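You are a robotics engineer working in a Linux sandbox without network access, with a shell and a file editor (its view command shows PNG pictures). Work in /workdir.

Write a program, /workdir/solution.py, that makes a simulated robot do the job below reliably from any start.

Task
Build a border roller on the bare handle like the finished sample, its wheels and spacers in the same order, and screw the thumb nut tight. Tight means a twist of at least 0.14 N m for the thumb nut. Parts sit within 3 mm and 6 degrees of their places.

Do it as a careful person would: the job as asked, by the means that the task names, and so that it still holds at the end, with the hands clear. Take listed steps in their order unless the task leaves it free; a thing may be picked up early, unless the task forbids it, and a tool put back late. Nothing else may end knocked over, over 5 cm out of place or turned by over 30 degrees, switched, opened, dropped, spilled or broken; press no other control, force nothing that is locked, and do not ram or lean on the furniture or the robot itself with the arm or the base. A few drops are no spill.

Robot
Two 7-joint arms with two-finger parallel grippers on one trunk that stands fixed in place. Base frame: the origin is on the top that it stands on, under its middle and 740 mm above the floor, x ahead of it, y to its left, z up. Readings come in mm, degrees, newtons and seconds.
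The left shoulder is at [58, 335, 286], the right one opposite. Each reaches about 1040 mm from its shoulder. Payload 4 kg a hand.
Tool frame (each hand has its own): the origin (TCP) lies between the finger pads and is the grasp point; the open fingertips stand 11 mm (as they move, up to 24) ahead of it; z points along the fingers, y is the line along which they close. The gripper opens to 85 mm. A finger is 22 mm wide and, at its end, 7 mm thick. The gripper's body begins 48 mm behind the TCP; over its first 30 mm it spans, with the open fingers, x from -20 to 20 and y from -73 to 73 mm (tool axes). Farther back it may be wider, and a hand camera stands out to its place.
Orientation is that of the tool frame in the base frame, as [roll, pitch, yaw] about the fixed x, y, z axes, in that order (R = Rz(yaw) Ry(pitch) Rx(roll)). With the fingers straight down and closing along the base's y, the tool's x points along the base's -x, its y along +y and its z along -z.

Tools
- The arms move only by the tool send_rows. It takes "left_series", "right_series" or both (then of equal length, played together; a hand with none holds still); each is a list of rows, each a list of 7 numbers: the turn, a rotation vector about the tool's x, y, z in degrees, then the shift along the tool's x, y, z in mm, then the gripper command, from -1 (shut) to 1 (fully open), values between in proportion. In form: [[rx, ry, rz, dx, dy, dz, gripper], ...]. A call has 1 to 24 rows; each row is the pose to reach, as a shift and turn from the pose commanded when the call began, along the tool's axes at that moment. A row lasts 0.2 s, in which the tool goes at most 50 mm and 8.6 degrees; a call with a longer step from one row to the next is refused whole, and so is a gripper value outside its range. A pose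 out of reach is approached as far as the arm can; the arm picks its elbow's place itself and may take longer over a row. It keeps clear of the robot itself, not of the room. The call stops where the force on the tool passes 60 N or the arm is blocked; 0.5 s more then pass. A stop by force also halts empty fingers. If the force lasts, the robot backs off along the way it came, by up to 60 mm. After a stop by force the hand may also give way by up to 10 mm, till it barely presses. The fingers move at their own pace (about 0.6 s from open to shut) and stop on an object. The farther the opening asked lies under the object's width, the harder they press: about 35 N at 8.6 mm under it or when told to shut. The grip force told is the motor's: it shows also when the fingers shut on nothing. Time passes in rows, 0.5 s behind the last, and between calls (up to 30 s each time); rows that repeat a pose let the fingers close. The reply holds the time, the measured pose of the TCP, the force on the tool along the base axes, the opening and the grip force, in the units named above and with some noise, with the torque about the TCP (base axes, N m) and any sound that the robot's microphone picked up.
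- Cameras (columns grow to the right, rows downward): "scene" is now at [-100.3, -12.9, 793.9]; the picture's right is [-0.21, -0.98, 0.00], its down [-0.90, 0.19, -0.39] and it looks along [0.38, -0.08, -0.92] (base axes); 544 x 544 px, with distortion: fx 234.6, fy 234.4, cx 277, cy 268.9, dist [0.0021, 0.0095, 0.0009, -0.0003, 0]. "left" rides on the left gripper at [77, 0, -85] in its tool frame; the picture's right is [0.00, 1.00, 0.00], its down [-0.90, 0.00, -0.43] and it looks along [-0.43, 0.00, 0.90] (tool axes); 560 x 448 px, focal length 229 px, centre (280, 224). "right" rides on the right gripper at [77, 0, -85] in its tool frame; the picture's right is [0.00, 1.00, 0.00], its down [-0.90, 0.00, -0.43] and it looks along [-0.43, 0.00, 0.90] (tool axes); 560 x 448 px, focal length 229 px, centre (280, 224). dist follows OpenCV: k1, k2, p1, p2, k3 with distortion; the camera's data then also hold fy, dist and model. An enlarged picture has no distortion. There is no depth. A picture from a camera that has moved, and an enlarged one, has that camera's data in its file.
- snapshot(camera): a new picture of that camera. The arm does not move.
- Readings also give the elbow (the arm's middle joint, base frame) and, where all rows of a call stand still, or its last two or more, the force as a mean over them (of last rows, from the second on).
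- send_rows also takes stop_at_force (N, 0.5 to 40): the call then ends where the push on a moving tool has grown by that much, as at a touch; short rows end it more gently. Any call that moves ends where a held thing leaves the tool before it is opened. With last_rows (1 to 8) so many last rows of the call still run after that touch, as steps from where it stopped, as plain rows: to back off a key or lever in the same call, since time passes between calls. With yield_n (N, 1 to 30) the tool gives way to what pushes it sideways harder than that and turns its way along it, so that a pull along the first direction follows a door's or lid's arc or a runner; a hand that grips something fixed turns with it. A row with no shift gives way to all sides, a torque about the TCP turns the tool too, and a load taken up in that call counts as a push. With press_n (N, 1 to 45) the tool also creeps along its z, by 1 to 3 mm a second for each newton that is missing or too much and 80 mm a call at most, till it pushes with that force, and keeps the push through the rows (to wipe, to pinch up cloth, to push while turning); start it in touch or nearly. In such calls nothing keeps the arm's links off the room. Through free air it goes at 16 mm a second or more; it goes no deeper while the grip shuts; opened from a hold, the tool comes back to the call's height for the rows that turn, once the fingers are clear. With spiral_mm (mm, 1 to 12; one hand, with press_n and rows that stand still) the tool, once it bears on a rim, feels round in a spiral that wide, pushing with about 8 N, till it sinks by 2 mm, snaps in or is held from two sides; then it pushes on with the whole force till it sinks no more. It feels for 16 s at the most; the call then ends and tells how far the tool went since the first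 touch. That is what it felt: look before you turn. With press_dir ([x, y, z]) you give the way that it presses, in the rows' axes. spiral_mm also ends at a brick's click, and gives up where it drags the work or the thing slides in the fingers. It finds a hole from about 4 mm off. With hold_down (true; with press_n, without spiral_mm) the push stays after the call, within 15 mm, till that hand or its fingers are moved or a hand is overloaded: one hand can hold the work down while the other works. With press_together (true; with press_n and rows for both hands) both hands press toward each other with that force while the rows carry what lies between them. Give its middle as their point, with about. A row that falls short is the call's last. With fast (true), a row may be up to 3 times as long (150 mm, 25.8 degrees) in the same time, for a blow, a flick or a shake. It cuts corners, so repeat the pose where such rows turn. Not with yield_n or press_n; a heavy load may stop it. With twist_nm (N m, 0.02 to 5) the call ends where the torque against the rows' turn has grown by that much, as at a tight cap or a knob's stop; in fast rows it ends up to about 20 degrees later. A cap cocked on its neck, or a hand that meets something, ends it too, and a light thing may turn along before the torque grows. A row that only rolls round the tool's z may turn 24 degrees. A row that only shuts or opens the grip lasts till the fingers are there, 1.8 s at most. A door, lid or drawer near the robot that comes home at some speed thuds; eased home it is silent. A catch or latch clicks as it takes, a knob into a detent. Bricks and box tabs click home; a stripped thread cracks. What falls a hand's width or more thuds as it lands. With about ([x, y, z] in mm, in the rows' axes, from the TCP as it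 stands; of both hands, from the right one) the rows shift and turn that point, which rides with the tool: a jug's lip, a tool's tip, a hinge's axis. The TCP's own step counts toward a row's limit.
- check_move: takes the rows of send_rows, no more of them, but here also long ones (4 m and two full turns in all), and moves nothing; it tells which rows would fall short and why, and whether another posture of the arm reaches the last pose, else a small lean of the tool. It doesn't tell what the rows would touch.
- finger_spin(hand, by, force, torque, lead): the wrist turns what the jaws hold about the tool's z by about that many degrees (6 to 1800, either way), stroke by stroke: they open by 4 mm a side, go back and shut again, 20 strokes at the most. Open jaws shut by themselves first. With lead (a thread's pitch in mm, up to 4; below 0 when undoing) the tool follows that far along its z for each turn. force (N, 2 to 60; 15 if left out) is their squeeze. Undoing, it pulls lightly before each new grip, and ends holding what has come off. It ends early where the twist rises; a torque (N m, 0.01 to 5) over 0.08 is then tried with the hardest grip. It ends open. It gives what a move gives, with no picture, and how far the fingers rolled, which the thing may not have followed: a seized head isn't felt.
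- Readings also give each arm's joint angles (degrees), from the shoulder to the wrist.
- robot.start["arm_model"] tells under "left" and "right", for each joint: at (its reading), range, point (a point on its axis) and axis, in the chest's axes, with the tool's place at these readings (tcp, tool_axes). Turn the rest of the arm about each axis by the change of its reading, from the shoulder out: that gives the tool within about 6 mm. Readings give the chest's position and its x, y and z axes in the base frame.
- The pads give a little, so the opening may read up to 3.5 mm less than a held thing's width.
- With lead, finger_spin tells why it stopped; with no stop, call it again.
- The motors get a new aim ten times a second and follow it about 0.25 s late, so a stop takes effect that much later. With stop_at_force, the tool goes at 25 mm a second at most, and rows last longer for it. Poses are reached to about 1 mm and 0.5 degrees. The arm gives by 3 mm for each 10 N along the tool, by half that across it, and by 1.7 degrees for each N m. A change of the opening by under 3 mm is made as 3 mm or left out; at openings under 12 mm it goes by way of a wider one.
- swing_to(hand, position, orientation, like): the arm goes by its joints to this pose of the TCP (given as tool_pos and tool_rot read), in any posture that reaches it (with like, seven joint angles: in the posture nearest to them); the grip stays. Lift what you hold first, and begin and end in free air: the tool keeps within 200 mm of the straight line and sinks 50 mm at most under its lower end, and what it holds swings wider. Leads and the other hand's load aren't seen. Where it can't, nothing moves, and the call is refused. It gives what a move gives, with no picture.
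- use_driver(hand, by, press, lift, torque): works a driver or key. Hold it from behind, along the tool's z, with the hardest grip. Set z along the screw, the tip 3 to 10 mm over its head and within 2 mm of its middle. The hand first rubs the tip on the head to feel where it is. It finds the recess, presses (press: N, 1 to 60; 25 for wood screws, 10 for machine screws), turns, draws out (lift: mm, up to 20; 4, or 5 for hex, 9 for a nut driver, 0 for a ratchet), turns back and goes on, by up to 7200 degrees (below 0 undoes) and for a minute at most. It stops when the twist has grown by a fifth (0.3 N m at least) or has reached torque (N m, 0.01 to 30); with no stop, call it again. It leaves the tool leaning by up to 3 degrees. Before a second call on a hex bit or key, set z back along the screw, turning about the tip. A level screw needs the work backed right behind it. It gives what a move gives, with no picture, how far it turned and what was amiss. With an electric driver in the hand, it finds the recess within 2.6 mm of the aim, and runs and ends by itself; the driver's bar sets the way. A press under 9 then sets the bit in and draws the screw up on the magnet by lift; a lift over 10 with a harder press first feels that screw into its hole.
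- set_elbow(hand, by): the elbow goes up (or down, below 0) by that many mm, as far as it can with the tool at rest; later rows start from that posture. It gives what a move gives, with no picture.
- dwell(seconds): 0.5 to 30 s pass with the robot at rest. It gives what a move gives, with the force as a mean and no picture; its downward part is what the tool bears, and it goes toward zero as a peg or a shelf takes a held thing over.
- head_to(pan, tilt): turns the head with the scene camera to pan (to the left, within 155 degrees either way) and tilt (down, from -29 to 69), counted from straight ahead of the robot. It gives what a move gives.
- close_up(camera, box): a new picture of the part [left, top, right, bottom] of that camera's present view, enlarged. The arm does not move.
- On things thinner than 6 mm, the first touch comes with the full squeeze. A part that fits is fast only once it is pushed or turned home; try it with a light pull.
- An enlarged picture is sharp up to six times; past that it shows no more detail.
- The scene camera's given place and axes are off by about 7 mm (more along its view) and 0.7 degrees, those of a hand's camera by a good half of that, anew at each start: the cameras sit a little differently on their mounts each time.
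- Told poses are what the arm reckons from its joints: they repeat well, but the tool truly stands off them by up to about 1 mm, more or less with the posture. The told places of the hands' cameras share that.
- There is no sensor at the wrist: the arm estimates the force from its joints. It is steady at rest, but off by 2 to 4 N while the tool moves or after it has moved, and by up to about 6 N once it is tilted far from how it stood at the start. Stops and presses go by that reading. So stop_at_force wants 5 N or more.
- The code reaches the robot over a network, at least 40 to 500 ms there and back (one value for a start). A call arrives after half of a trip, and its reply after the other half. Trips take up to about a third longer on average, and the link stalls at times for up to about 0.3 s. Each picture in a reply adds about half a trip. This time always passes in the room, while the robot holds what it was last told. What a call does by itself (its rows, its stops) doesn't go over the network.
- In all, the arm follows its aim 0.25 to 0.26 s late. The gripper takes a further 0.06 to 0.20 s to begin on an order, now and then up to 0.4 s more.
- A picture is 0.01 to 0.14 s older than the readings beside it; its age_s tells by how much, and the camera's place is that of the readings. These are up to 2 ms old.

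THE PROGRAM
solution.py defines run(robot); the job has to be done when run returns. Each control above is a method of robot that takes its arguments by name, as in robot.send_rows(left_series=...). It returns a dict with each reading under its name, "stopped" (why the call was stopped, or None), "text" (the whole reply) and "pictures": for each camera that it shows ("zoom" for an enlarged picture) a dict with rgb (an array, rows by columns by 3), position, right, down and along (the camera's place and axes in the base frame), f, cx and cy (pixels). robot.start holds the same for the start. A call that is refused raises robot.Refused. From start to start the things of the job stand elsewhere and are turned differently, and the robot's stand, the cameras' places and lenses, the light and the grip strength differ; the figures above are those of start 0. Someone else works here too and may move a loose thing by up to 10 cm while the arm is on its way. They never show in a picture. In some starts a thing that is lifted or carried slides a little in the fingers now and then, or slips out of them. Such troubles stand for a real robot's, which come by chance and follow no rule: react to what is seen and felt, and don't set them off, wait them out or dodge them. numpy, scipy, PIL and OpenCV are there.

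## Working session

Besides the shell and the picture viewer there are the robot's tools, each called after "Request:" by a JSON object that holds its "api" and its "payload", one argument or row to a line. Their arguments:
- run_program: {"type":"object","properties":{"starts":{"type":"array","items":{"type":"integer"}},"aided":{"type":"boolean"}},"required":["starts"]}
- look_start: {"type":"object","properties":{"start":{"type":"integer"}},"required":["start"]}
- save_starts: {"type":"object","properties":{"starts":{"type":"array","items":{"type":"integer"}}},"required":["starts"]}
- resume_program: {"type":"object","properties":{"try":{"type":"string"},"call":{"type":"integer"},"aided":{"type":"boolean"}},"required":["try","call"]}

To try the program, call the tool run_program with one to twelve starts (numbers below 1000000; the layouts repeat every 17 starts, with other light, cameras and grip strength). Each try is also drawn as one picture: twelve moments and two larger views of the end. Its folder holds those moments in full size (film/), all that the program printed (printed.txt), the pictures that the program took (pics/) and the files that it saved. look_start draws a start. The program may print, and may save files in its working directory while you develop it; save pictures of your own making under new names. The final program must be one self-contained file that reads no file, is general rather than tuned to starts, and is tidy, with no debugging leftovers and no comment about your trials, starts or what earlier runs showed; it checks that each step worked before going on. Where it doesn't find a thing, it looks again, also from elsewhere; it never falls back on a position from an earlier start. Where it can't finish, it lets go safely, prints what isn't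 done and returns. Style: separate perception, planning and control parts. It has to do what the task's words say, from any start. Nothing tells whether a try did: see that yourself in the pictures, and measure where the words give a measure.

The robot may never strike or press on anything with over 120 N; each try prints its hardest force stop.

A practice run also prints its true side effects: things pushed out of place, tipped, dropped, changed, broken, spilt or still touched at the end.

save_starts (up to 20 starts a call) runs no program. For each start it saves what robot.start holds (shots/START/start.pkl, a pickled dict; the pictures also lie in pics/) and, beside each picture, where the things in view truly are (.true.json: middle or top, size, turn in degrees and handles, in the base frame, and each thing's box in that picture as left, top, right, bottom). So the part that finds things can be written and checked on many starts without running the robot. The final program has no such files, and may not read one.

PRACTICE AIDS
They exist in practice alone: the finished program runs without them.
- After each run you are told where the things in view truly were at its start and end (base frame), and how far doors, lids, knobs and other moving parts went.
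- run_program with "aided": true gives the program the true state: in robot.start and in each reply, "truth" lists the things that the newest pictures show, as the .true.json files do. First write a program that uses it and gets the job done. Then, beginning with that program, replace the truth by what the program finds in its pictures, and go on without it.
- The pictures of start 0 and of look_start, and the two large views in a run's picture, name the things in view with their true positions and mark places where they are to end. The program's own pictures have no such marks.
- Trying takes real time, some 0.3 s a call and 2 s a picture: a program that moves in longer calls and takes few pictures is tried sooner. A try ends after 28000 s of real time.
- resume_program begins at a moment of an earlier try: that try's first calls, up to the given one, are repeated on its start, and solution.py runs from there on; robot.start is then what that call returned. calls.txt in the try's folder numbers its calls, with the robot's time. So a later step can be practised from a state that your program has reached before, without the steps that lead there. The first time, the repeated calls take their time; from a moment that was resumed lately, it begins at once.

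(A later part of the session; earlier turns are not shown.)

```bash
cd /workdir; ls; ls src dev runs; wc -l src/*.py; cat src/00_head.py src/10_geometry.py src/20_shapes.py src/22_parts.py
```

```text
dev
pics
runs
shots
solution.py
src
start0
dev:
base.py
dbg.py
geo.py
kin.py
lefts0.png
lefts1.png
lefts2.png
lib.py
lst.py
m.png
mk.sh
mont.py
mount2.pkl
scenes0.png
scenes1.png
scenes2.png
t1.py
t2.py
t3.py
t4.py
t5.py
t6.py
t7.py
x_survey.py

runs:
002_start0
003_start0
004_start2
005_start1
006_start0
006_start10
006_start13
006_start14
006_start16
006_start3
006_start4
006_start5
006_start6
006_start7
006_start8
006_start9

src:
00_head.py
10_geometry.py
20_shapes.py
22_parts.py
30_view.py
35_calib.py
40_kinematics.py
50_control.py
    7 src/00_head.py
   85 src/10_geometry.py
   84 src/20_shapes.py
   19 src/22_parts.py
  159 src/30_view.py
   26 src/35_calib.py
  146 src/40_kinematics.py
  161 src/50_control.py
  687 total
import itertools

import cv2
import numpy as np
from scipy.optimize import least_squares
from scipy.spatial.transform import Rotation

# ----------------------------------------------------------------------------
# Geometry
# ----------------------------------------------------------------------------

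UP = np.array([0.0, 0.0, 1.0])


def unit(v):
    v = np.asarray(v, float)
    return v / np.linalg.norm(v, axis=-1, keepdims=True)


def turn(axis, degrees):
    return Rotation.from_rotvec(unit(axis) * degrees, degrees=True).as_matrix()


def heading(degrees):
    a = np.radians(degrees)
    return np.array([np.cos(a), np.sin(a), 0.0])


def bearing(v):
    return float(np.degrees(np.arctan2(v[1], v[0])))


def wrap(degrees, period=360.0):
    return (degrees + period / 2) % period - period / 2


def angle_between(a, b):
    return float(np.degrees(np.arctan2(np.linalg.norm(np.cross(a, b)), np.dot(a, b))))


def shortest_turn(a, b):
    """The least rotation that takes direction a to direction b."""
    axis = np.cross(a, b)
    if np.linalg.norm(axis) < 1e-9:
        return np.eye(3) if np.dot(a, b) > 0 else turn(np.cross(a, [0.6, 0.8, 0.0]), 180)
    return turn(axis, angle_between(a, b))


class Pose:
    """A rigid placement: position p and rotation matrix R."""

    def __init__(self, p=(0, 0, 0), R=None):
        self.p = np.array(p, float)
        self.R = np.eye(3) if R is None else np.array(R, float)

    def __matmul__(self, other):
        return Pose(self.p + self.R @ other.p, self.R @ other.R)

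    def inverse(self):
        return Pose(-self.R.T @ self.p, self.R.T)

    def to_world(self, points):
        return np.asarray(points, float) @ self.R.T + self.p

    def to_local(self, points):
        return (np.asarray(points, float) - self.p) @ self.R

    def shifted(self, by):
        return Pose(self.p + by, self.R)

    def along(self, distance):
        return self.shifted(self.axis * distance)

    def spun(self, degrees):
        return Pose(self.p, self.R @ turn(UP, degrees))

    def turned(self, R, about):
        return Pose(about + R @ (self.p - about), R @ self.R)

    @property
    def axis(self):
        return self.R[:, 2]

    @property
    def tilt(self):
        return angle_between(self.axis, UP)

    @property
    def yaw(self):
        return bearing(self.R[:, 0])


# ----------------------------------------------------------------------------
# The parts
# ----------------------------------------------------------------------------

def polygon_norm(xy, sides):
    """Distance from the axis, measured so that a regular polygon is a circle."""
    r = np.hypot(xy[..., 0], xy[..., 1])
    if not sides:
        return r
    step = 2 * np.pi / sides
    off = np.arctan2(xy[..., 1], xy[..., 0]) % step - step / 2
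    return r * np.cos(off) / np.cos(step / 2)


class Shape:
    """The edges of a part in its own frame: z along the axis from the underside.

    rims:   (z, radius, sides, weight), a circle where sides is 0
    walls:  (z0, z1, radius, sides, weight), seen by their outline or corners
    lines:  (start, end, weight)
    solids: (z0, z1, radius, sides, bore, bore sides), which hide edges
    boxes:  (low corner, high corner), which hide edges too
    """

    def __init__(self, rims=(), walls=(), lines=(), solids=(), boxes=(), spacing=1.2):
        self.solids, self.boxes, self.spacing = list(solids), list(boxes), spacing
        self.round_walls = [w for w in walls if not w[3]]
        parts = [self._line(*line) for line in lines]
        for z, radius, sides, weight in rims:
            if sides:
                ring = self._corners(radius, sides)
                parts += [self._line(a + z * UP, b + z * UP, weight)
                          for a, b in zip(ring, np.roll(ring, -1, 0))]
            else:
                ring = self._corners(radius, max(12, int(2 * np.pi * radius / spacing)))
                parts.append((ring + z * UP, np.cross(UP, ring) / radius, np.full(len(ring), weight)))
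        for z0, z1, radius, sides, weight in walls:
            parts += [self._line(c + z0 * UP, c + z1 * UP, weight) for c in self._corners(radius, sides)]
        self.fixed = parts

    @staticmethod
    def _corners(radius, count):
        a = np.arange(count) * 2 * np.pi / max(count, 1)
        return radius * np.stack([np.cos(a), np.sin(a), 0 * a], 1)

    def _line(self, a, b, weight):
        a, b = np.array(a, float), np.array(b, float)
        count = max(2, int(np.linalg.norm(b - a) / self.spacing))
        t = (np.arange(count)[:, None] + 1.0) / (count + 1)
        return a + t * (b - a), np.tile(unit(b - a), (count, 1)), np.full(count, weight)

    def edges(self, eye):
        """Points, tangents and weights of the edges that an eye at this place sees."""
        parts = list(self.fixed)
        reach = np.hypot(eye[0], eye[1])
        for z0, z1, radius, _, weight in self.round_walls:
            if reach > 1.3 * radius:
                for side in (-1, 1):
                    c = radius * heading(bearing(eye) + side * np.degrees(np.arccos(radius / reach)))
                    parts.append(self._line(c + z0 * UP, c + z1 * UP, weight))
        points, tangents, weights = (np.concatenate(x) for x in zip(*parts))
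        seen = ~self.hides(points, eye)
        return points[seen], tangents[seen], weights[seen]

    def hides(self, points, eye, skin=0.12):
        """Which points lie behind this shape."""
        rays = unit(eye - points)
        rays[np.abs(rays) < 1e-6] = 1e-6
        hidden = np.zeros(len(points), bool)
        for z0, z1, radius, sides, bore, bore_sides in self.solids:
            t = np.sort((np.array([z0 + skin, z1 - skin]) - points[:, 2:]) / rays[:, 2:], 1)
            nearest = -(points[:, :2] * rays[:, :2]).sum(1) / (rays[:, :2] ** 2).sum(1)
            low, high = np.maximum(t[:, :1], 0), t[:, 1:]
            across = (radius + bore) / 2 / np.hypot(rays[:, :1], rays[:, 1:2])
            steps = np.hstack([low, high, nearest[:, None] + across * [-1, 0, 1], low + [0.5, 1.5, 4, 8, 14]])
            xy = points[:, None, :2] + np.clip(steps, low, high)[..., None] * rays[:, None, :2]
            inside = (polygon_norm(xy, sides) < radius - skin) & (polygon_norm(xy, bore_sides) > bore + skin)
            hidden |= inside.any(1) & (high > low)[:, 0]
        for low, high in self.boxes:
            t = np.sort(np.stack([(np.add(low, skin) - points) / rays, (np.subtract(high, skin) - points) / rays]), 0)
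            hidden |= np.maximum(t[0].max(1), 0) < t[1].min(1)
        return hidden


def keyed_ring(radius, height, underside):
    """A chamfered ring with a chamfered six-sided bore."""
    return Shape(
        rims=[(height, radius - 0.6, 0, 0.5), (height - 0.6, radius, 0, 1.0), (0.6, radius, 0, underside),
              (height, 10.8, 6, 1.5), (height - 1.2, 9.55, 6, 1.5), (1.2, 9.55, 6, 0.7)],
        solids=[(0.6, height - 0.6, radius, 0, 10.6, 6), (1.2, height - 1.2, 12, 0, 9.55, 6),
                (0, height, radius - 0.6, 0, 10.8, 6)])


WHEEL = keyed_ring(26.0, 14.0, 0.15)
SPACER = keyed_ring(16.95, 9.0, 0.6)
COLLAR = Shape(rims=[(9, 17.95, 0, 1.0), (9, 4.35, 0, 2.0), (0, 17.95, 0, 0.6)],
               solids=[(0, 9, 17.95, 0, 4.35, 0)])
NUT = Shape(rims=[(14, 15, 12, 1.0), (14, 3.25, 0, 2.0), (4, 15, 12, 0.6)],
            solids=[(4, 14, 15, 12, 3.25, 0)])
CORE = Shape(rims=[(64.6, 9.25, 6, 1.5), (64.6, 4.35, 0, 1.5), (4, 18, 0, 1.0), (0, 18, 0, 0.6),
                   (0, 4.35, 0, 1.0), (4, 9.25, 6, 0.3)],
             walls=[(4, 64.6, 9.25, 6, 0.3)],
             solids=[(0, 4, 18, 0, 4.35, 0), (3, 64.6, 9.25, 6, 4.35, 0)])
```

```bash
cd /workdir; cat src/30_view.py src/35_calib.py
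```

```text
# ----------------------------------------------------------------------------
# Perception: pictures and edge fitting
# ----------------------------------------------------------------------------

class View:
    """A picture with its camera; mount is the correction to the camera's told pose."""

    def __init__(self, picture, mount=Pose()):
        axes = np.stack([picture['right'], picture['down'], picture['along']], 1)
        self.told = Pose(picture['position'], Rotation.from_matrix(axes).as_matrix())
        self.camera = self.told @ mount
        self.f = float(picture['f'])
        self.centre = np.array([picture['cx'], picture['cy']], float) - 0.5
        self.image = np.asarray(picture['rgb'], np.float32)
        self.size = np.array(self.image.shape[1::-1])
        self.blockers = []
        self._cache = {}

    def project(self, points):
        c = self.camera.to_local(points)
        return self.centre + self.f * c[..., :2] / np.maximum(c[..., 2:], 1.0)

    def scale(self, point):
        """Pixels for a millimetre at this point."""
        return self.f / max(self.camera.to_local(point)[2], 1.0)

    def contains(self, pixels, margin=2):
        return ((pixels > margin) & (pixels < self.size - 1 - margin)).all(-1)

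    def smooth(self, sigma):
        sigma = round(max(sigma, 0.6), 1)
        if sigma not in self._cache:
            self._cache[sigma] = cv2.GaussianBlur(np.sqrt(self.image + 12), (0, 0), sigma)
        return self._cache[sigma]

    def colours(self, points):
        """The picture's colours at these points, as far as it shows them."""
        u = self.project(points)
        u = np.round(u[self.contains(u) & ~self.blocked(points)]).astype(int)
        return self.image[u[:, 1], u[:, 0]]

    def blocked(self, points):
        hidden = np.zeros(len(points), bool)
        for shape, pose in self.blockers:
            hidden |= shape.hides(pose.to_local(points), pose.to_local(self.camera.p))
        return hidden

    def outline(self, shape, pose):
        """A shape's visible edge points (its frame), with their tangents and weights."""
        points, tangents, weights = shape.edges(pose.to_local(self.camera.p))
        seen = ~self.blocked(pose.to_world(points))
        return points[seen], tangents[seen], weights[seen]

    def normals(self, world, tangents):
        u = self.project(world)
        t = unit(self.project(world + 0.05 * tangents) - u + 1e-9)
        return u, np.stack([-t[:, 1], t[:, 0]], 1)


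def edge_map(image, bins=8):
    """For each edge direction, how clearly such an edge lies at each pixel (0 to 1)."""
    gx, gy = cv2.Scharr(image, -1, 1, 0) / 32, cv2.Scharr(image, -1, 0, 1) / 32
    xx, yy, xy = (gx * gx).sum(2), (gy * gy).sum(2), (gx * gy).sum(2)
    power = np.hypot(xx - yy, 2 * xy)
    direction = 0.5 * np.arctan2(2 * xy, xx - yy)
    size = np.sqrt(power)
    ridge = np.clip(size / (cv2.dilate(size, np.ones((3, 3))) + 1e-6), 0, 1) ** 4
    floor = max(6 * float(np.median(power)), 0.004)
    strength = ridge * power / (power + floor)
    return np.stack([strength * np.cos(direction - k * np.pi / bins) ** 8 for k in range(bins)]).astype(np.float32)


def match(view, shape, guesses, reach, cell=0.5, keep=4):
    """Slides each guessed pose up to reach (mm) across the picture; the best (score, pose)."""
    middle = guesses[0].p
    zoom = min(1.0, 1 / (cell * view.scale(middle)))
    key = ('edges', round(zoom, 2))
    zoom = key[1]
    if key not in view._cache:
        small = cv2.resize(view.smooth(0.6), None, fx=zoom, fy=zoom, interpolation=cv2.INTER_AREA)
        maps = edge_map(cv2.GaussianBlur(small, (0, 0), 0.7))
        view._cache[key] = np.stack([cv2.GaussianBlur(cv2.dilate(m, np.ones((2, 2))), (0, 0), 0.8) for m in maps])
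    maps = view._cache[key]
    n = int(np.ceil(reach * view.scale(middle) * zoom))
    maps = np.pad(maps, ((0, 0), (2 * n + 1, 2 * n + 1), (2 * n + 1, 2 * n + 1)), constant_values=0.15)
    found = []
    for pose in guesses:
        points, tangents, weights = view.outline(shape, pose)
        if len(points) < 10:
            continue
        u, normals = view.normals(pose.to_world(points), tangents @ pose.R.T)
        u = np.round((u + 0.5) * zoom).astype(int) + n + 1
        u = np.clip(u, 0, np.array(maps.shape[:0:-1]) - 2 * n - 1)
        bins = np.round(np.arctan2(normals[:, 1], normals[:, 0]) * len(maps) / np.pi).astype(int) % len(maps)
        total = np.zeros((2 * n + 1, 2 * n + 1), np.float32)
        for (x, y), k, w in zip(u, bins, weights):
            total += np.float32(w) * maps[k, y:y + 2 * n + 1, x:x + 2 * n + 1]
        y, x = np.unravel_index(np.argmax(total), total.shape)
        pixel = view.project(pose.p) + (np.array([x, y]) - n) / zoom
        ray = view.camera.R @ np.append((pixel - view.centre) / view.f, 1)
        place = view.camera.p + ray * (pose.p[2] - view.camera.p[2]) / ray[2]
        found.append((float(total[y, x] / weights.sum()), Pose(place, pose.R)))
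    return sorted(found, key=lambda item: -item[0])[:keep]


def nearest_edges(view, pixels, normals, window, scale):
    """For each point, the offset (mm) along its normal to the best edge, and that edge's clearness."""
    blur = max(0.6, 0.2 * window * scale)
    step = max(0.5, blur / 2)
    count = int(np.ceil((2.5 * window * scale + 1) / step)) + 2
    offsets = np.arange(-count, count + 1) * step
    along = np.stack([normals[:, 1], -normals[:, 0]], 1) * max(1.0, 0.25 * scale)
    grid = pixels[:, None] + offsets[None, :, None] * normals[:, None]
    image = view.smooth(blur)
    strips = [cv2.remap(image, (grid + k * along[:, None]).astype(np.float32), None, cv2.INTER_LINEAR,
                        borderMode=cv2.BORDER_REPLICATE) for k in (-1.5, -0.5, 0.5, 1.5)]
    profile = sum(strips) / 4
    slope = np.linalg.norm(profile[:, 2:] - profile[:, :-2], axis=2) / (2 * step)
    before, here, after = slope[:, :-2], slope[:, 1:-1], slope[:, 2:]
    peak = (here >= before) & (here > after)
    place = offsets[2:-2] + step * 0.5 * (before - after) / np.minimum(before - 2 * here + after, -1e-6)
    place = np.where(peak, place, 0) / scale
    clear = peak * here ** 2 / (here ** 2 + (0.12 / blur) ** 2)
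    pick = np.argmax(clear * here ** 0.25 * np.exp(-0.5 * (place / window) ** 2), 1)
    rows = np.arange(len(pick))
    return place[rows, pick], clear[rows, pick]


def refine(view, shape, pose, windows=(0.8, 0.4, 0.2), slack=(5.0, 5.0, 10.0), prior=None):
    """Fits a pose to the picture's edges. Returns the share of edges that agree, and the pose.

    slack tells how far the prior pose may be off: sideways, in height (mm) and in tilt (degrees).
    """
    prior = prior or pose
    stiffness = 1 / np.array([slack[0], slack[0], slack[1], *np.radians([slack[2], slack[2], 20])]) ** 2
    scale = view.scale(pose.p)
    score = 0.0
    for window in windows:
        window = max(window, 0.7 / scale)
        points, tangents, weights = view.outline(shape, pose)
        for _ in range(4):
            world = pose.to_world(points)
            pixels, normals = view.normals(world, tangents @ pose.R.T)
            inside = view.contains(pixels)
            if inside.sum() < 12:
                return 0.0, pose
            offset, clear = nearest_edges(view, pixels, normals, window, scale)
            agree = inside * clear * np.exp(-0.5 * (offset / (0.7 * window)) ** 2)
            score = float(agree @ weights / max(inside @ weights, 0.6 * weights.sum()))
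            c = view.camera.to_local(world)
            pull = np.column_stack([normals, -(normals * c[:, :2]).sum(1) / c[:, 2]]) @ view.camera.R.T
            J = np.hstack([pull, np.cross(world - pose.p, pull)])
            w = agree * weights * 0.15 / window ** 2
            away = np.append(prior.p - pose.p, np.cross(pose.axis, prior.axis))
            step = np.linalg.solve((J.T * w) @ J + np.diag(stiffness), J.T @ (w * offset) + stiffness * away)
            pose = Pose(pose.p + step[:3], Rotation.from_rotvec(step[3:]).as_matrix() @ pose.R)
    return score, pose


def solve_mount(sightings):
    """The camera's offset from its told pose, from sightings of one resting part.

    A sighting is (told camera pose, the part's pose in the camera's frame, its face's height).
    Returns the offset and the largest disagreement left, in mm.
    """
    def unpack(x):
        return Pose(x[:3], Rotation.from_rotvec(x[3:6], degrees=True).as_matrix())

    def misses(x):
        for told, seen, height in sightings:
            camera = told @ unpack(x)
            face = seen.along(height).p
            miss = camera.to_local(x[6:9]) - face
            depth = miss @ unit(face)
            yield miss - depth * unit(face), depth, np.degrees(camera.R @ seen.axis - unit([x[9], x[10], 1]))

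    def residuals(x):
        rows = [np.hstack([side / 0.15, depth / 0.6, lean / 0.4]) for side, depth, lean in misses(x)]
        return np.hstack(rows + [x[:3] / 4.0, x[3:6] / 0.5])

    first = np.mean([(told @ seen).along(height).p for told, seen, height in sightings], 0)
    x = least_squares(residuals, np.hstack([np.zeros(6), first, 0, 0]), loss='soft_l1', f_scale=2).x
    return unpack(x), max(np.linalg.norm(side) for side, _, _ in misses(x))
```

```bash
cd /workdir; cat src/40_kinematics.py src/50_control.py
```

```text
# ----------------------------------------------------------------------------
# Planning: the robot's shape and reach
# ----------------------------------------------------------------------------

FULL_OPENING = 85.0


def fingertip(opening):
    """How far the fingertips stand ahead of the TCP; they swing forward as they shut."""
    def swing(width):
        return np.sqrt(57.0 ** 2 - (width / 2 - 5.5) ** 2)
    return 11.0 + swing(opening) - swing(FULL_OPENING)


def hand_spheres(opening):
    """Spheres (x, y, z, radius) in the tool frame that cover the hand and the wrist."""
    half, tip = opening / 2, fingertip(opening)
    balls = []
    for side in (-1, 1):
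        for x in (-8, 0, 8):
            balls += [(x, side * (half + 3.5), tip - back, 3.5) for back in (3.5, 9)]
            balls += [(x * 0.6, side * (half + 7), tip - back, 7) for back in (15, 25, 35)]
        for t in np.linspace(0, 1, 4):
            y, z = (1 - t) * (half + 22) + t * 60, (1 - t) * (tip - 53) - t * 78
            balls += [(x, side * y, z, 13) for x in (-6, 6)]
        balls += [(x, side * y, -156, 18) for x in (45, 64) for y in (10, 30)]
    balls += [(0, y, -68, 20) for y in (-20, 0, 20)]
    balls += [(48, 0, -92, 15), (48, 0, -110, 15), (-48, 0, -93, 17), (-48, 0, -110, 17), (58, 0, -115, 12),
              (80, 0, -100, 22)]
    balls += [(0, 0, z, 42) for z in range(-115, -320, -34)]
    return np.array(balls, float)


def tool_facing(direction, yaw):
    """The tool's axes with the fingers along direction and the camera looking toward yaw."""
    level = np.column_stack([-heading(yaw), heading(yaw + 90), -UP])
    return shortest_turn(-UP, unit(direction)) @ level


class Linkage:
    """Forward and inverse kinematics of one arm, for many postures at once."""

    def __init__(self, start, name):
        model = start['arm_model'][name]
        chest = Pose(start['chest position'], np.transpose(start['chest axes']))
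        self.rest, self.limits = np.radians(model['at']), np.radians(model['range'])
        self.points = chest.to_world(model['point'])
        self.axes = unit(np.array(model['axis']) @ chest.R.T)
        self.tool = chest @ Pose(model['tcp'], Rotation.from_matrix(np.transpose(model['tool_axes'])).as_matrix())
        self.shoulder = self.points[1]

    def forward(self, q):
        """Each joint's point and axis, and the tool's position and axes."""
        q = np.atleast_2d(q)
        R, t = np.tile(np.eye(3), (len(q), 1, 1)), np.zeros((len(q), 3))
        points, axes = np.empty((2, len(q), 7, 3))
        for j in range(7):
            points[:, j], axes[:, j] = R @ self.points[j] + t, R @ self.axes[j]
            R = R @ Rotation.from_rotvec((q[:, j:j + 1] - self.rest[j]) * self.axes[j]).as_matrix()
            t = points[:, j] - R @ self.points[j]
        return points, axes, R @ self.tool.p + t, R @ self.tool.R

    def inverse(self, poses, rolls):
        """Elbow-up joint angles for each pose, given the upper arm's roll, and whether they reach it."""
        p, R = np.array([pose.p for pose in poses]), np.array([pose.R for pose in poses])
        wrist = p - R[:, :, 2] * np.linalg.norm(self.tool.p - self.points[5]) - self.shoulder
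        q = np.tile(self.rest, (len(p), 1))
        q[:, 0] += self.axes[0, 2] * (np.arctan2(wrist[:, 1], wrist[:, 0])
                                      - np.radians(bearing(self.points[5] - self.shoulder)))
        _, _, _, first = self.forward(q)
        spin = first.transpose(0, 2, 1) @ R
        q[:, 6] += np.sign(self.axes[6] @ self.tool.axis) * np.arctan2(spin[:, 1, 0] - spin[:, 0, 1],
                                                                       spin[:, 0, 0] + spin[:, 1, 1])
        for _ in range(25):
            q[:, 2] += np.clip(rolls - q[:, 2], -0.2, 0.2)
            points, axes, tcp, tool = self.forward(q)
            miss = np.hstack([(p - tcp) / 300, Rotation.from_matrix(R @ tool.transpose(0, 2, 1)).as_rotvec()])
            J = np.concatenate([np.cross(axes, tcp[:, None] - points) / 300, axes], 2)
            J[:, 2] = 0
            step = (J @ np.linalg.solve(J.transpose(0, 2, 1) @ J + 1e-3 * np.eye(6), miss[..., None]))[..., 0]
            q += step * np.minimum(1, 0.4 / (np.abs(step).max(1, keepdims=True) + 1e-9))
        return wrap(q, 2 * np.pi), np.linalg.norm(miss, axis=1) < 0.005

    def spheres(self, q):
        """Spheres (x, y, z, radius) along the upper arm and the forearm."""
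        points = self.forward(q)[0]
        t = np.linspace(0, 1, 7)[:, None]
        links = [points[:, None, a] + t * (points[:, None, b] - points[:, None, a]) for a, b in ((1, 3), (3, 5))]
        centres = np.concatenate(links, 1)
        return np.concatenate([centres, np.full(centres.shape[:2] + (1,), 55.0)], 2)

    def postures(self, poses, roll=None):
        """The best joint angles (degrees) for each pose, and their cost: infinite where there are none.

        Good postures keep the joints off their ends and the elbow ahead of the shoulder, clear of the trunk.
        """
        rolls = np.radians([-60, -45, -30, -10, 15] if roll is None else [roll])
        q, reached = self.inverse([pose for pose in poses for _ in rolls], np.tile(rolls, len(poses)))
        spare = np.degrees(np.minimum(q - self.limits[:, 0], self.limits[:, 1] - q))
        balls = self.spheres(q)
        trunk = (TRUNK.distance(balls[..., :3]) - balls[..., 3]).min(1)
        elbow = balls[:, 6, :3] - self.shoulder
        outward = np.sign(self.shoulder[1]) * elbow[:, 1]
        cost = (np.maximum(0, 1 - spare / [25, 25, 25, 25, 25, 25, 50]) ** 2).sum(1) * 4
        cost += np.maximum(0, 1 - trunk / 110) ** 2 * 4 + (np.degrees(q[:, 2]) / 45 + 1) ** 2 * 0.2
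        cost += np.maximum(0, outward - elbow[:, 0]) / 50
        cost[~reached | (spare.min(1) < 5) | (spare[:, 6] < 15) | (trunk < 30) | (outward - elbow[:, 0] > 90)] = np.inf
        cost = cost.reshape(len(poses), len(rolls))
        best = cost.argmin(1)
        return np.degrees(q.reshape(len(poses), len(rolls), 7)[np.arange(len(poses)), best]), cost.min(1)


class Obstacles:
    """Boxes and cylinders that a hand has to keep clear of."""

    def __init__(self, boxes=(), drums=()):
        self.boxes, self.drums = list(boxes), list(drums)

    def __add__(self, other):
        return Obstacles(self.boxes + other.boxes, self.drums + other.drums)

    def distance(self, points):
        """Each point's distance from the nearest obstacle; negative inside one."""
        gaps = []
        for pose, low, high in self.boxes:
            local = pose.to_local(points)
            gaps.append(np.maximum(low - local, local - high))
        for pose, radius, height in self.drums:
            local = pose.to_local(points)
            gaps.append(np.stack([np.hypot(local[..., 0], local[..., 1]) - radius,
                                  np.maximum(-local[..., 2], local[..., 2] - height)], -1))
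        nearest = np.full(np.shape(points)[:-1], 1000.0)
        for gap in gaps:
            nearest = np.minimum(nearest, np.linalg.norm(np.maximum(gap, 0), axis=-1) + np.minimum(gap.max(-1), 0))
        return nearest

    def clearance(self, poses, balls):
        """For each tool pose, how far the tool's spheres stay from the obstacles."""
        centres = np.array([pose.to_world(balls[:, :3]) for pose in poses])
        return (self.distance(centres) - balls[:, 3]).min(1)


TRUNK = Obstacles(boxes=[(Pose(), (-122, -27, 45), (78, 27, 112))],
                  drums=[(Pose(), 51, 60), (Pose((4, 0, 104), turn((0, 1, 0), -14.5)), 18, 700)])


# ----------------------------------------------------------------------------
# Control
# ----------------------------------------------------------------------------

SWING_HEIGHT = 190.0    # a swing may sink by 50 mm; from here it still clears the work
CARRY_HEIGHT = 125.0    # the lowest point of a hand or its load, over an upright axle


class Trouble(Exception):
    """A step did not work out."""


class Rig:
    """The robot, and its latest readings."""

    def __init__(self, robot):
        self.robot, self.readings = robot, robot.start

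    def call(self, control, **arguments):
        try:
            reply = getattr(self.robot, control)(**arguments)
        except self.robot.Refused as refusal:
            raise Trouble(f'{control} was refused: {refusal}') from None
        if 'left_tool_pos' in reply:
            self.readings = reply
        return reply

    def close_up(self, lens, point, half, mount=Pose()):
        """An enlarged picture that reaches half (mm) round the point; lens is the camera's whole view."""
        camera, view = lens
        reach = max(half * view.scale(point) / view.size[1], 1 / 13) * view.size
        reach = np.minimum(reach, view.size / 2)
        middle = np.clip(view.project(point) + 0.5, reach, view.size - reach)
        box = [int(round(x)) for x in (*(middle - reach), *(middle + reach))]
        return View(self.call('close_up', camera=camera, box=box)['pictures']['zoom'], mount)


class Hand:
    """One arm with its gripper and its camera."""

    def __init__(self, rig, name):
        self.rig, self.name = rig, name
        self.linkage = Linkage(rig.robot.start, name)
        self.opening = FULL_OPENING
        self.mount = Pose()
        self._picture = rig.robot.start['pictures'][name]
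        self.eye = self.pose.inverse() @ View(self._picture).told

    def _read(self, what):
        return self.rig.readings[f'{self.name}_{what}']

    @property
    def pose(self):
        return Pose(self._read('tool_pos'), Rotation.from_euler('xyz', self._read('tool_rot'), degrees=True).as_matrix())

    @property
    def joints(self):
        return np.array(self._read('joint angles'), float)

    @property
    def width(self):
        return float(self._read('grip_width'))

    @property
    def force(self):
        return np.array(self._read('contact_force'), float)

    def _rows(self, origin, poses):
        rows = []
        for pose in poses:
            step = origin.inverse() @ pose
            rows.append([*Rotation.from_matrix(step.R).as_rotvec(degrees=True), *step.p, 2 * self.opening / FULL_OPENING - 1])
        return {f'{self.name}_series': np.array(rows).tolist()}

    def move(self, *waypoints, step=45.0, **options):
        """Goes straight through the waypoints; returns why it stopped early, or None."""
        path = [self.pose]
        for goal in waypoints:
            start = path[-1]
            rotation = Rotation.from_matrix(goal.R @ start.R.T).as_rotvec()
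            count = int(np.ceil(max(np.linalg.norm(goal.p - start.p) / step, np.degrees(np.linalg.norm(rotation)) / 8, 1)))
            path += [Pose(start.p + t * (goal.p - start.p), Rotation.from_rotvec(t * rotation).as_matrix() @ start.R)
                     for t in np.arange(1, count + 1) / count]
        for first in range(0, len(path) - 1, 24):
            reply = self.rig.call('send_rows', **self._rows(path[first], path[first + 1:first + 25]), **options)
            if reply['stopped']:
                return reply['stopped']
        return None

    def go(self, *waypoints, step=45.0, within=4.0):
        """Moves through free air, and makes sure that the hand got there."""
        stopped = self.move(*waypoints, step=step)
        if stopped:
            raise Trouble(f'the {self.name} hand {stopped}')
        for _ in range(3):
            if self.miss(waypoints[-1]) <= within:
                return
            self.move(waypoints[-1], step=step)
        if self.miss(waypoints[-1]) > max(within, 1.0):
            raise Trouble(f'the {self.name} hand fell short of its goal')

    def miss(self, goal):
        """How far the hand is from a pose, in mm; a degree counts as one."""
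        off = goal.inverse() @ self.pose
        return max(np.linalg.norm(off.p), np.degrees(Rotation.from_matrix(off.R).magnitude()))

    def can_reach(self, *waypoints):
        reply = self.rig.call('check_move', **self._rows(self.pose, waypoints))
        return not any('fall short' in key for key in reply)

    def grip(self, opening):
        self.opening = float(np.clip(opening, 0, FULL_OPENING))
        self.rig.call('send_rows', **self._rows(Pose(), [Pose()] * 3))

    def swing(self, goal, joints):
        self.rig.call('swing_to', hand=self.name, position=goal.p.tolist(), like=np.asarray(joints).tolist(),
                      orientation=Rotation.from_matrix(goal.R).as_euler('xyz', degrees=True).tolist())

    def glide_path(self, goal, height):
        """Waypoints up to a height, over to the goal and down, with the wrist turning the way that it can."""
        joints, cost = self.linkage.postures([goal], roll=self.joints[2])
        if not np.isfinite(cost[0]):
            return None
        here = self.pose
        ends = [np.append(pose.p[:2], max(pose.p[2], height)) for pose in (here, goal)]
        count = 1 + int(abs(joints[0, 6] - self.joints[6]) // 100)
        t = np.arange(1, count)[:, None] / count
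        turns = self.linkage.forward(np.radians(self.joints + t * (joints[0] - self.joints)))[3] if count > 1 else []
        path = [Pose(ends[0], here.R)] if ends[0][2] > here.p[2] + 1 else []
        path += [Pose(ends[0] + s * (ends[1] - ends[0]), R) for s, R in zip(t[:, 0], turns)]
        return path + [Pose(ends[1], goal.R)] + ([goal] if ends[1][2] > goal.p[2] + 1 else [])

    def travel(self, goal, hang=25.0, within=4.0):
        """Takes the hand to a pose over the things on the table; its load hangs that far under the TCP."""
        height = CARRY_HEIGHT + hang
        path = self.glide_path(goal, height) if -72 < self.joints[2] < -20 else None
        if path is None or not self.can_reach(*path):
            height += SWING_HEIGHT - CARRY_HEIGHT - 25
            above = Pose(np.append(goal.p[:2], max(goal.p[2], height)), goal.R)
            joints, cost = self.linkage.postures([goal])
            if not np.isfinite(cost[0]):
                raise Trouble(f'the {self.name} hand cannot reach {np.round(goal.p)}')
            self.rise(height)
            self.swing(above, joints[0])
            path = [goal]
        self.go(*path, within=within)

    def rise(self, height):
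        if self.pose.p[2] < height - 2:
            self.move(self.pose.shifted((height - self.pose.p[2]) * UP))

    def lens(self):
        """The camera's whole view from where the hand is now, for aiming."""
        view = View(self._picture)
        view.camera = self.pose @ self.eye @ self.mount
        return self.name, view

    def look(self, point, half):
        return self.rig.close_up(self.lens(), point, half, self.mount)
```

```bash
cd /workdir; cat dev/mk.sh dev/dbg.py dev/lib.py dev/x_survey.py dev/t7.py dev/lst.py
```

```text
#!/bin/bash
# mk.sh [extra files]: solution.py = sources + extras
cd /workdir; cat src/*.py "$@" > solution.py; python3 -c "import ast;ast.parse(open('solution.py').read())"

import pickle as _pk, time as _tm
def _pack(pic):
    d=dict(pic); d['rgb']=cv2.imencode('.png',np.ascontiguousarray(pic['rgb'][:,:,::-1]))[1]; return d
_LOG=open('log.txt','w')
def log(*a):
    print(*[np.round(x,2) if isinstance(x,(np.ndarray,float)) else x for x in a],file=_LOG,flush=True)
_call=Rig.call
_N=[0]
def _dcall(self,control,**k):
    _N[0]+=1
    try: r=_call(self,control,**k)
    except Trouble as e:
        log('#',_N[0],control,'REFUSED',e); raise
    h=k.get('hand') or ('right' if 'right_series' in k else 'left')
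    if control=='close_up':
        _pk.dump((_pack(r['pictures']['zoom']),{a:b for a,b in self.readings.items() if a not in('pictures','text','arm_model')},r.get('truth'),getattr(self,'tag','')),open('z%04d.pkl'%_N[0],'wb'))
        log('#',_N[0],'close_up',k['camera'],getattr(self,'tag',''))
    elif control=='check_move':
        if 'short' in r['text']: log('#',_N[0],r['text'])
    elif h+'_tool_pos' in r:
        extra=[l for l in r['text'].split('\n') if not l.startswith(('left_','right_','chest','head pan','time_s','left joints','right joints'))]
        log('#',_N[0],r['time_s'],control,h,{a:b for a,b in k.items() if not a.endswith('series') and a not in('hand','position','orientation','like')} or '',r[h+'_tool_pos'],r[h+'_tool_rot'],'F',r[h+'_contact_force'],'T',r[h+'_torque'],'w',r[h+'_grip_width'],r[h+'_grasp_force'],'q',[round(x) for x in r[h+'_joint angles']],' | '.join(extra))
    return r
Rig.call=_dcall
import glob,pickle,sys,json,time,os
for _f in sorted(glob.glob('/workdir/src/*.py')): exec(compile(open(_f).read(),_f,'exec'))
np.set_printoptions(precision=2,suppress=True,linewidth=200)
def load(f): return pickle.load(open(f,'rb'))
def draw(view,items,up=1):
    im=np.clip(view.image,0,255).astype(np.uint8)[:,:,::-1].copy()
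    if up>1: im=cv2.resize(im,None,fx=up,fy=up,interpolation=cv2.INTER_CUBIC)
    for k,(shape,pose) in enumerate(items):
        pts,_,w=view.outline(shape,pose)
        for u in view.project(pose.to_world(pts)):
            if np.abs(u).max()<5000: cv2.circle(im,tuple(np.round(((u+.5)*up-.5)*16).astype(int)),12,[(0,0,255),(255,255,0),(0,255,0)][k%3],-1,cv2.LINE_AA,4)
    return im
def sheet(ims,cols,f='/workdir/dev/m.png',W=None,H=None,labels=None):
    W=W or max(i.shape[1] for i in ims); H=H or max(i.shape[0] for i in ims); out=[]
    for k,im in enumerate(ims):
        s=min(W/im.shape[1],H/im.shape[0],1); im=cv2.resize(im,None,fx=s,fy=s,interpolation=cv2.INTER_AREA)
        c=np.zeros((H,W,3),np.uint8); c[:im.shape[0],:im.shape[1]]=im[:H,:W]
        if labels: cv2.putText(c,str(labels[k]),(3,13),0,0.45,(0,255,255),1)
        out.append(c)
    while len(out)%cols: out.append(np.zeros((H,W,3),np.uint8))
    cv2.imwrite(f,np.vstack([np.hstack(out[i:i+cols]) for i in range(0,len(out),cols)]))
def loadz(f):
    pic,rd,truth,tag=load(f); pic=dict(pic); pic['rgb']=cv2.imdecode(pic['rgb'],1)[:,:,::-1]; return pic,rd,truth,tag
def run(robot):
    rig=Rig(robot); L,R=Hand(rig,'left'),Hand(rig,'right')
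    _pk.dump(robot.start['truth'],open('truth.pkl','wb'))
    B=[t for t in robot.start['truth'] if t['name']=='roller parts board'][0]
    board=Pose([*B['centre'][:2],0]).spun(B['yaw'])
    R.travel(Pose([380,-470,300],tool_facing(-UP,-60)))
    rig.tag='survey'
    for u in [300,100,-100,-300]:
        c=board.to_world([u,0,0])
        L.travel(Pose(c+heading(B['yaw'])*35+UP*300,tool_facing(-UP,B['yaw'])))
        for v in (-95,95):
            L.look(board.to_world([u,v,10]),125)
exec(open('/workdir/dev/lib.py').read())
import re,ast
st=load('shots/6/start.pkl'); A=Linkage(st,'left'); print(np.degrees(A.rest))
g=Pose([608,304,300],tool_facing(-UP,45))
print([ (np.degrees(q),ok) for q,ok in zip(*A.inverse([g]*3,np.radians([-60,-30,15])))])
def follow(A,q,path):
    q=np.radians(q)[None].copy()
    for pose in path:
        for _ in range(2):
            P,ax,tcp,R=A.forward(q)
            e=np.hstack([(pose.p-tcp)/300,Rotation.from_matrix(pose.R@R.transpose(0,2,1)).as_rotvec()])
            J=np.concatenate([np.cross(ax,tcp[:,None]-P)/300,ax],2)
            q+=(J@np.linalg.solve(J.transpose(0,2,1)@J+1e-4*np.eye(6),e[...,None]))[...,0]
    return np.degrees(q[0])
for s in [0,3,9,14]:
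    st=load(f'shots/{s}/start.pkl')
    q={h:np.array(st[h+'_joint angles']) for h in('left','right')}
    for l in open(f'runs/006_start{s}/log.txt'):
        m=re.search(r'(send_rows|swing_to) (\w+) .*?(\[.*?\]) (\[.*?\]).* q (\[.*?\])',l)
        if not m: continue
        h=m[2]; A=Linkage(st,h); p,r,q1=map(ast.literal_eval,m.groups()[2:])
        _,_,t,R=A.forward(np.radians(q[h])); a=Pose(t[0],R[0]); b=Pose(p,Rotation.from_euler('xyz',r,degrees=True).as_matrix())
        w=Rotation.from_matrix(b.R@a.R.T).as_rotvec()
        path=[Pose(a.p+k*(b.p-a.p),Rotation.from_rotvec(k*w).as_matrix()@a.R) for k in np.linspace(0,1,15)]
        if m[1]=='send_rows': print(h,q[h].round(),'->',q1,follow(A,q[h],path).round())
        q[h]=np.array(q1,float)
import json,glob,pickle,sys
for s in range(17):
    th={}
    for c in ['scene','left','right']:
        t=json.load(open(f'shots/{s}/pics/000_{c}.true.json'))
        for x in t['things']:
            th[(x['name'],tuple(x['centre']))]=x
    st=pickle.load(open(f'shots/{s}/start.pkl','rb'))
    print('==',s, st['left_tool_pos'],st['right_tool_pos'],st['chest position'],st['head pan, tilt'],st['pictures']['scene']['position'])
    oth=[]
    for x in th.values():
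        n=x['name']
        if any(k in n for k in ['roller','wheel','spacer','collar','nut']):
            print('  ',n,x['centre'],x.get('size'),x.get('yaw'),x.get('tilt'),x.get('foot_top_z'))
        else: oth.append(n)
    print('   others:',sorted(set(oth)))
```

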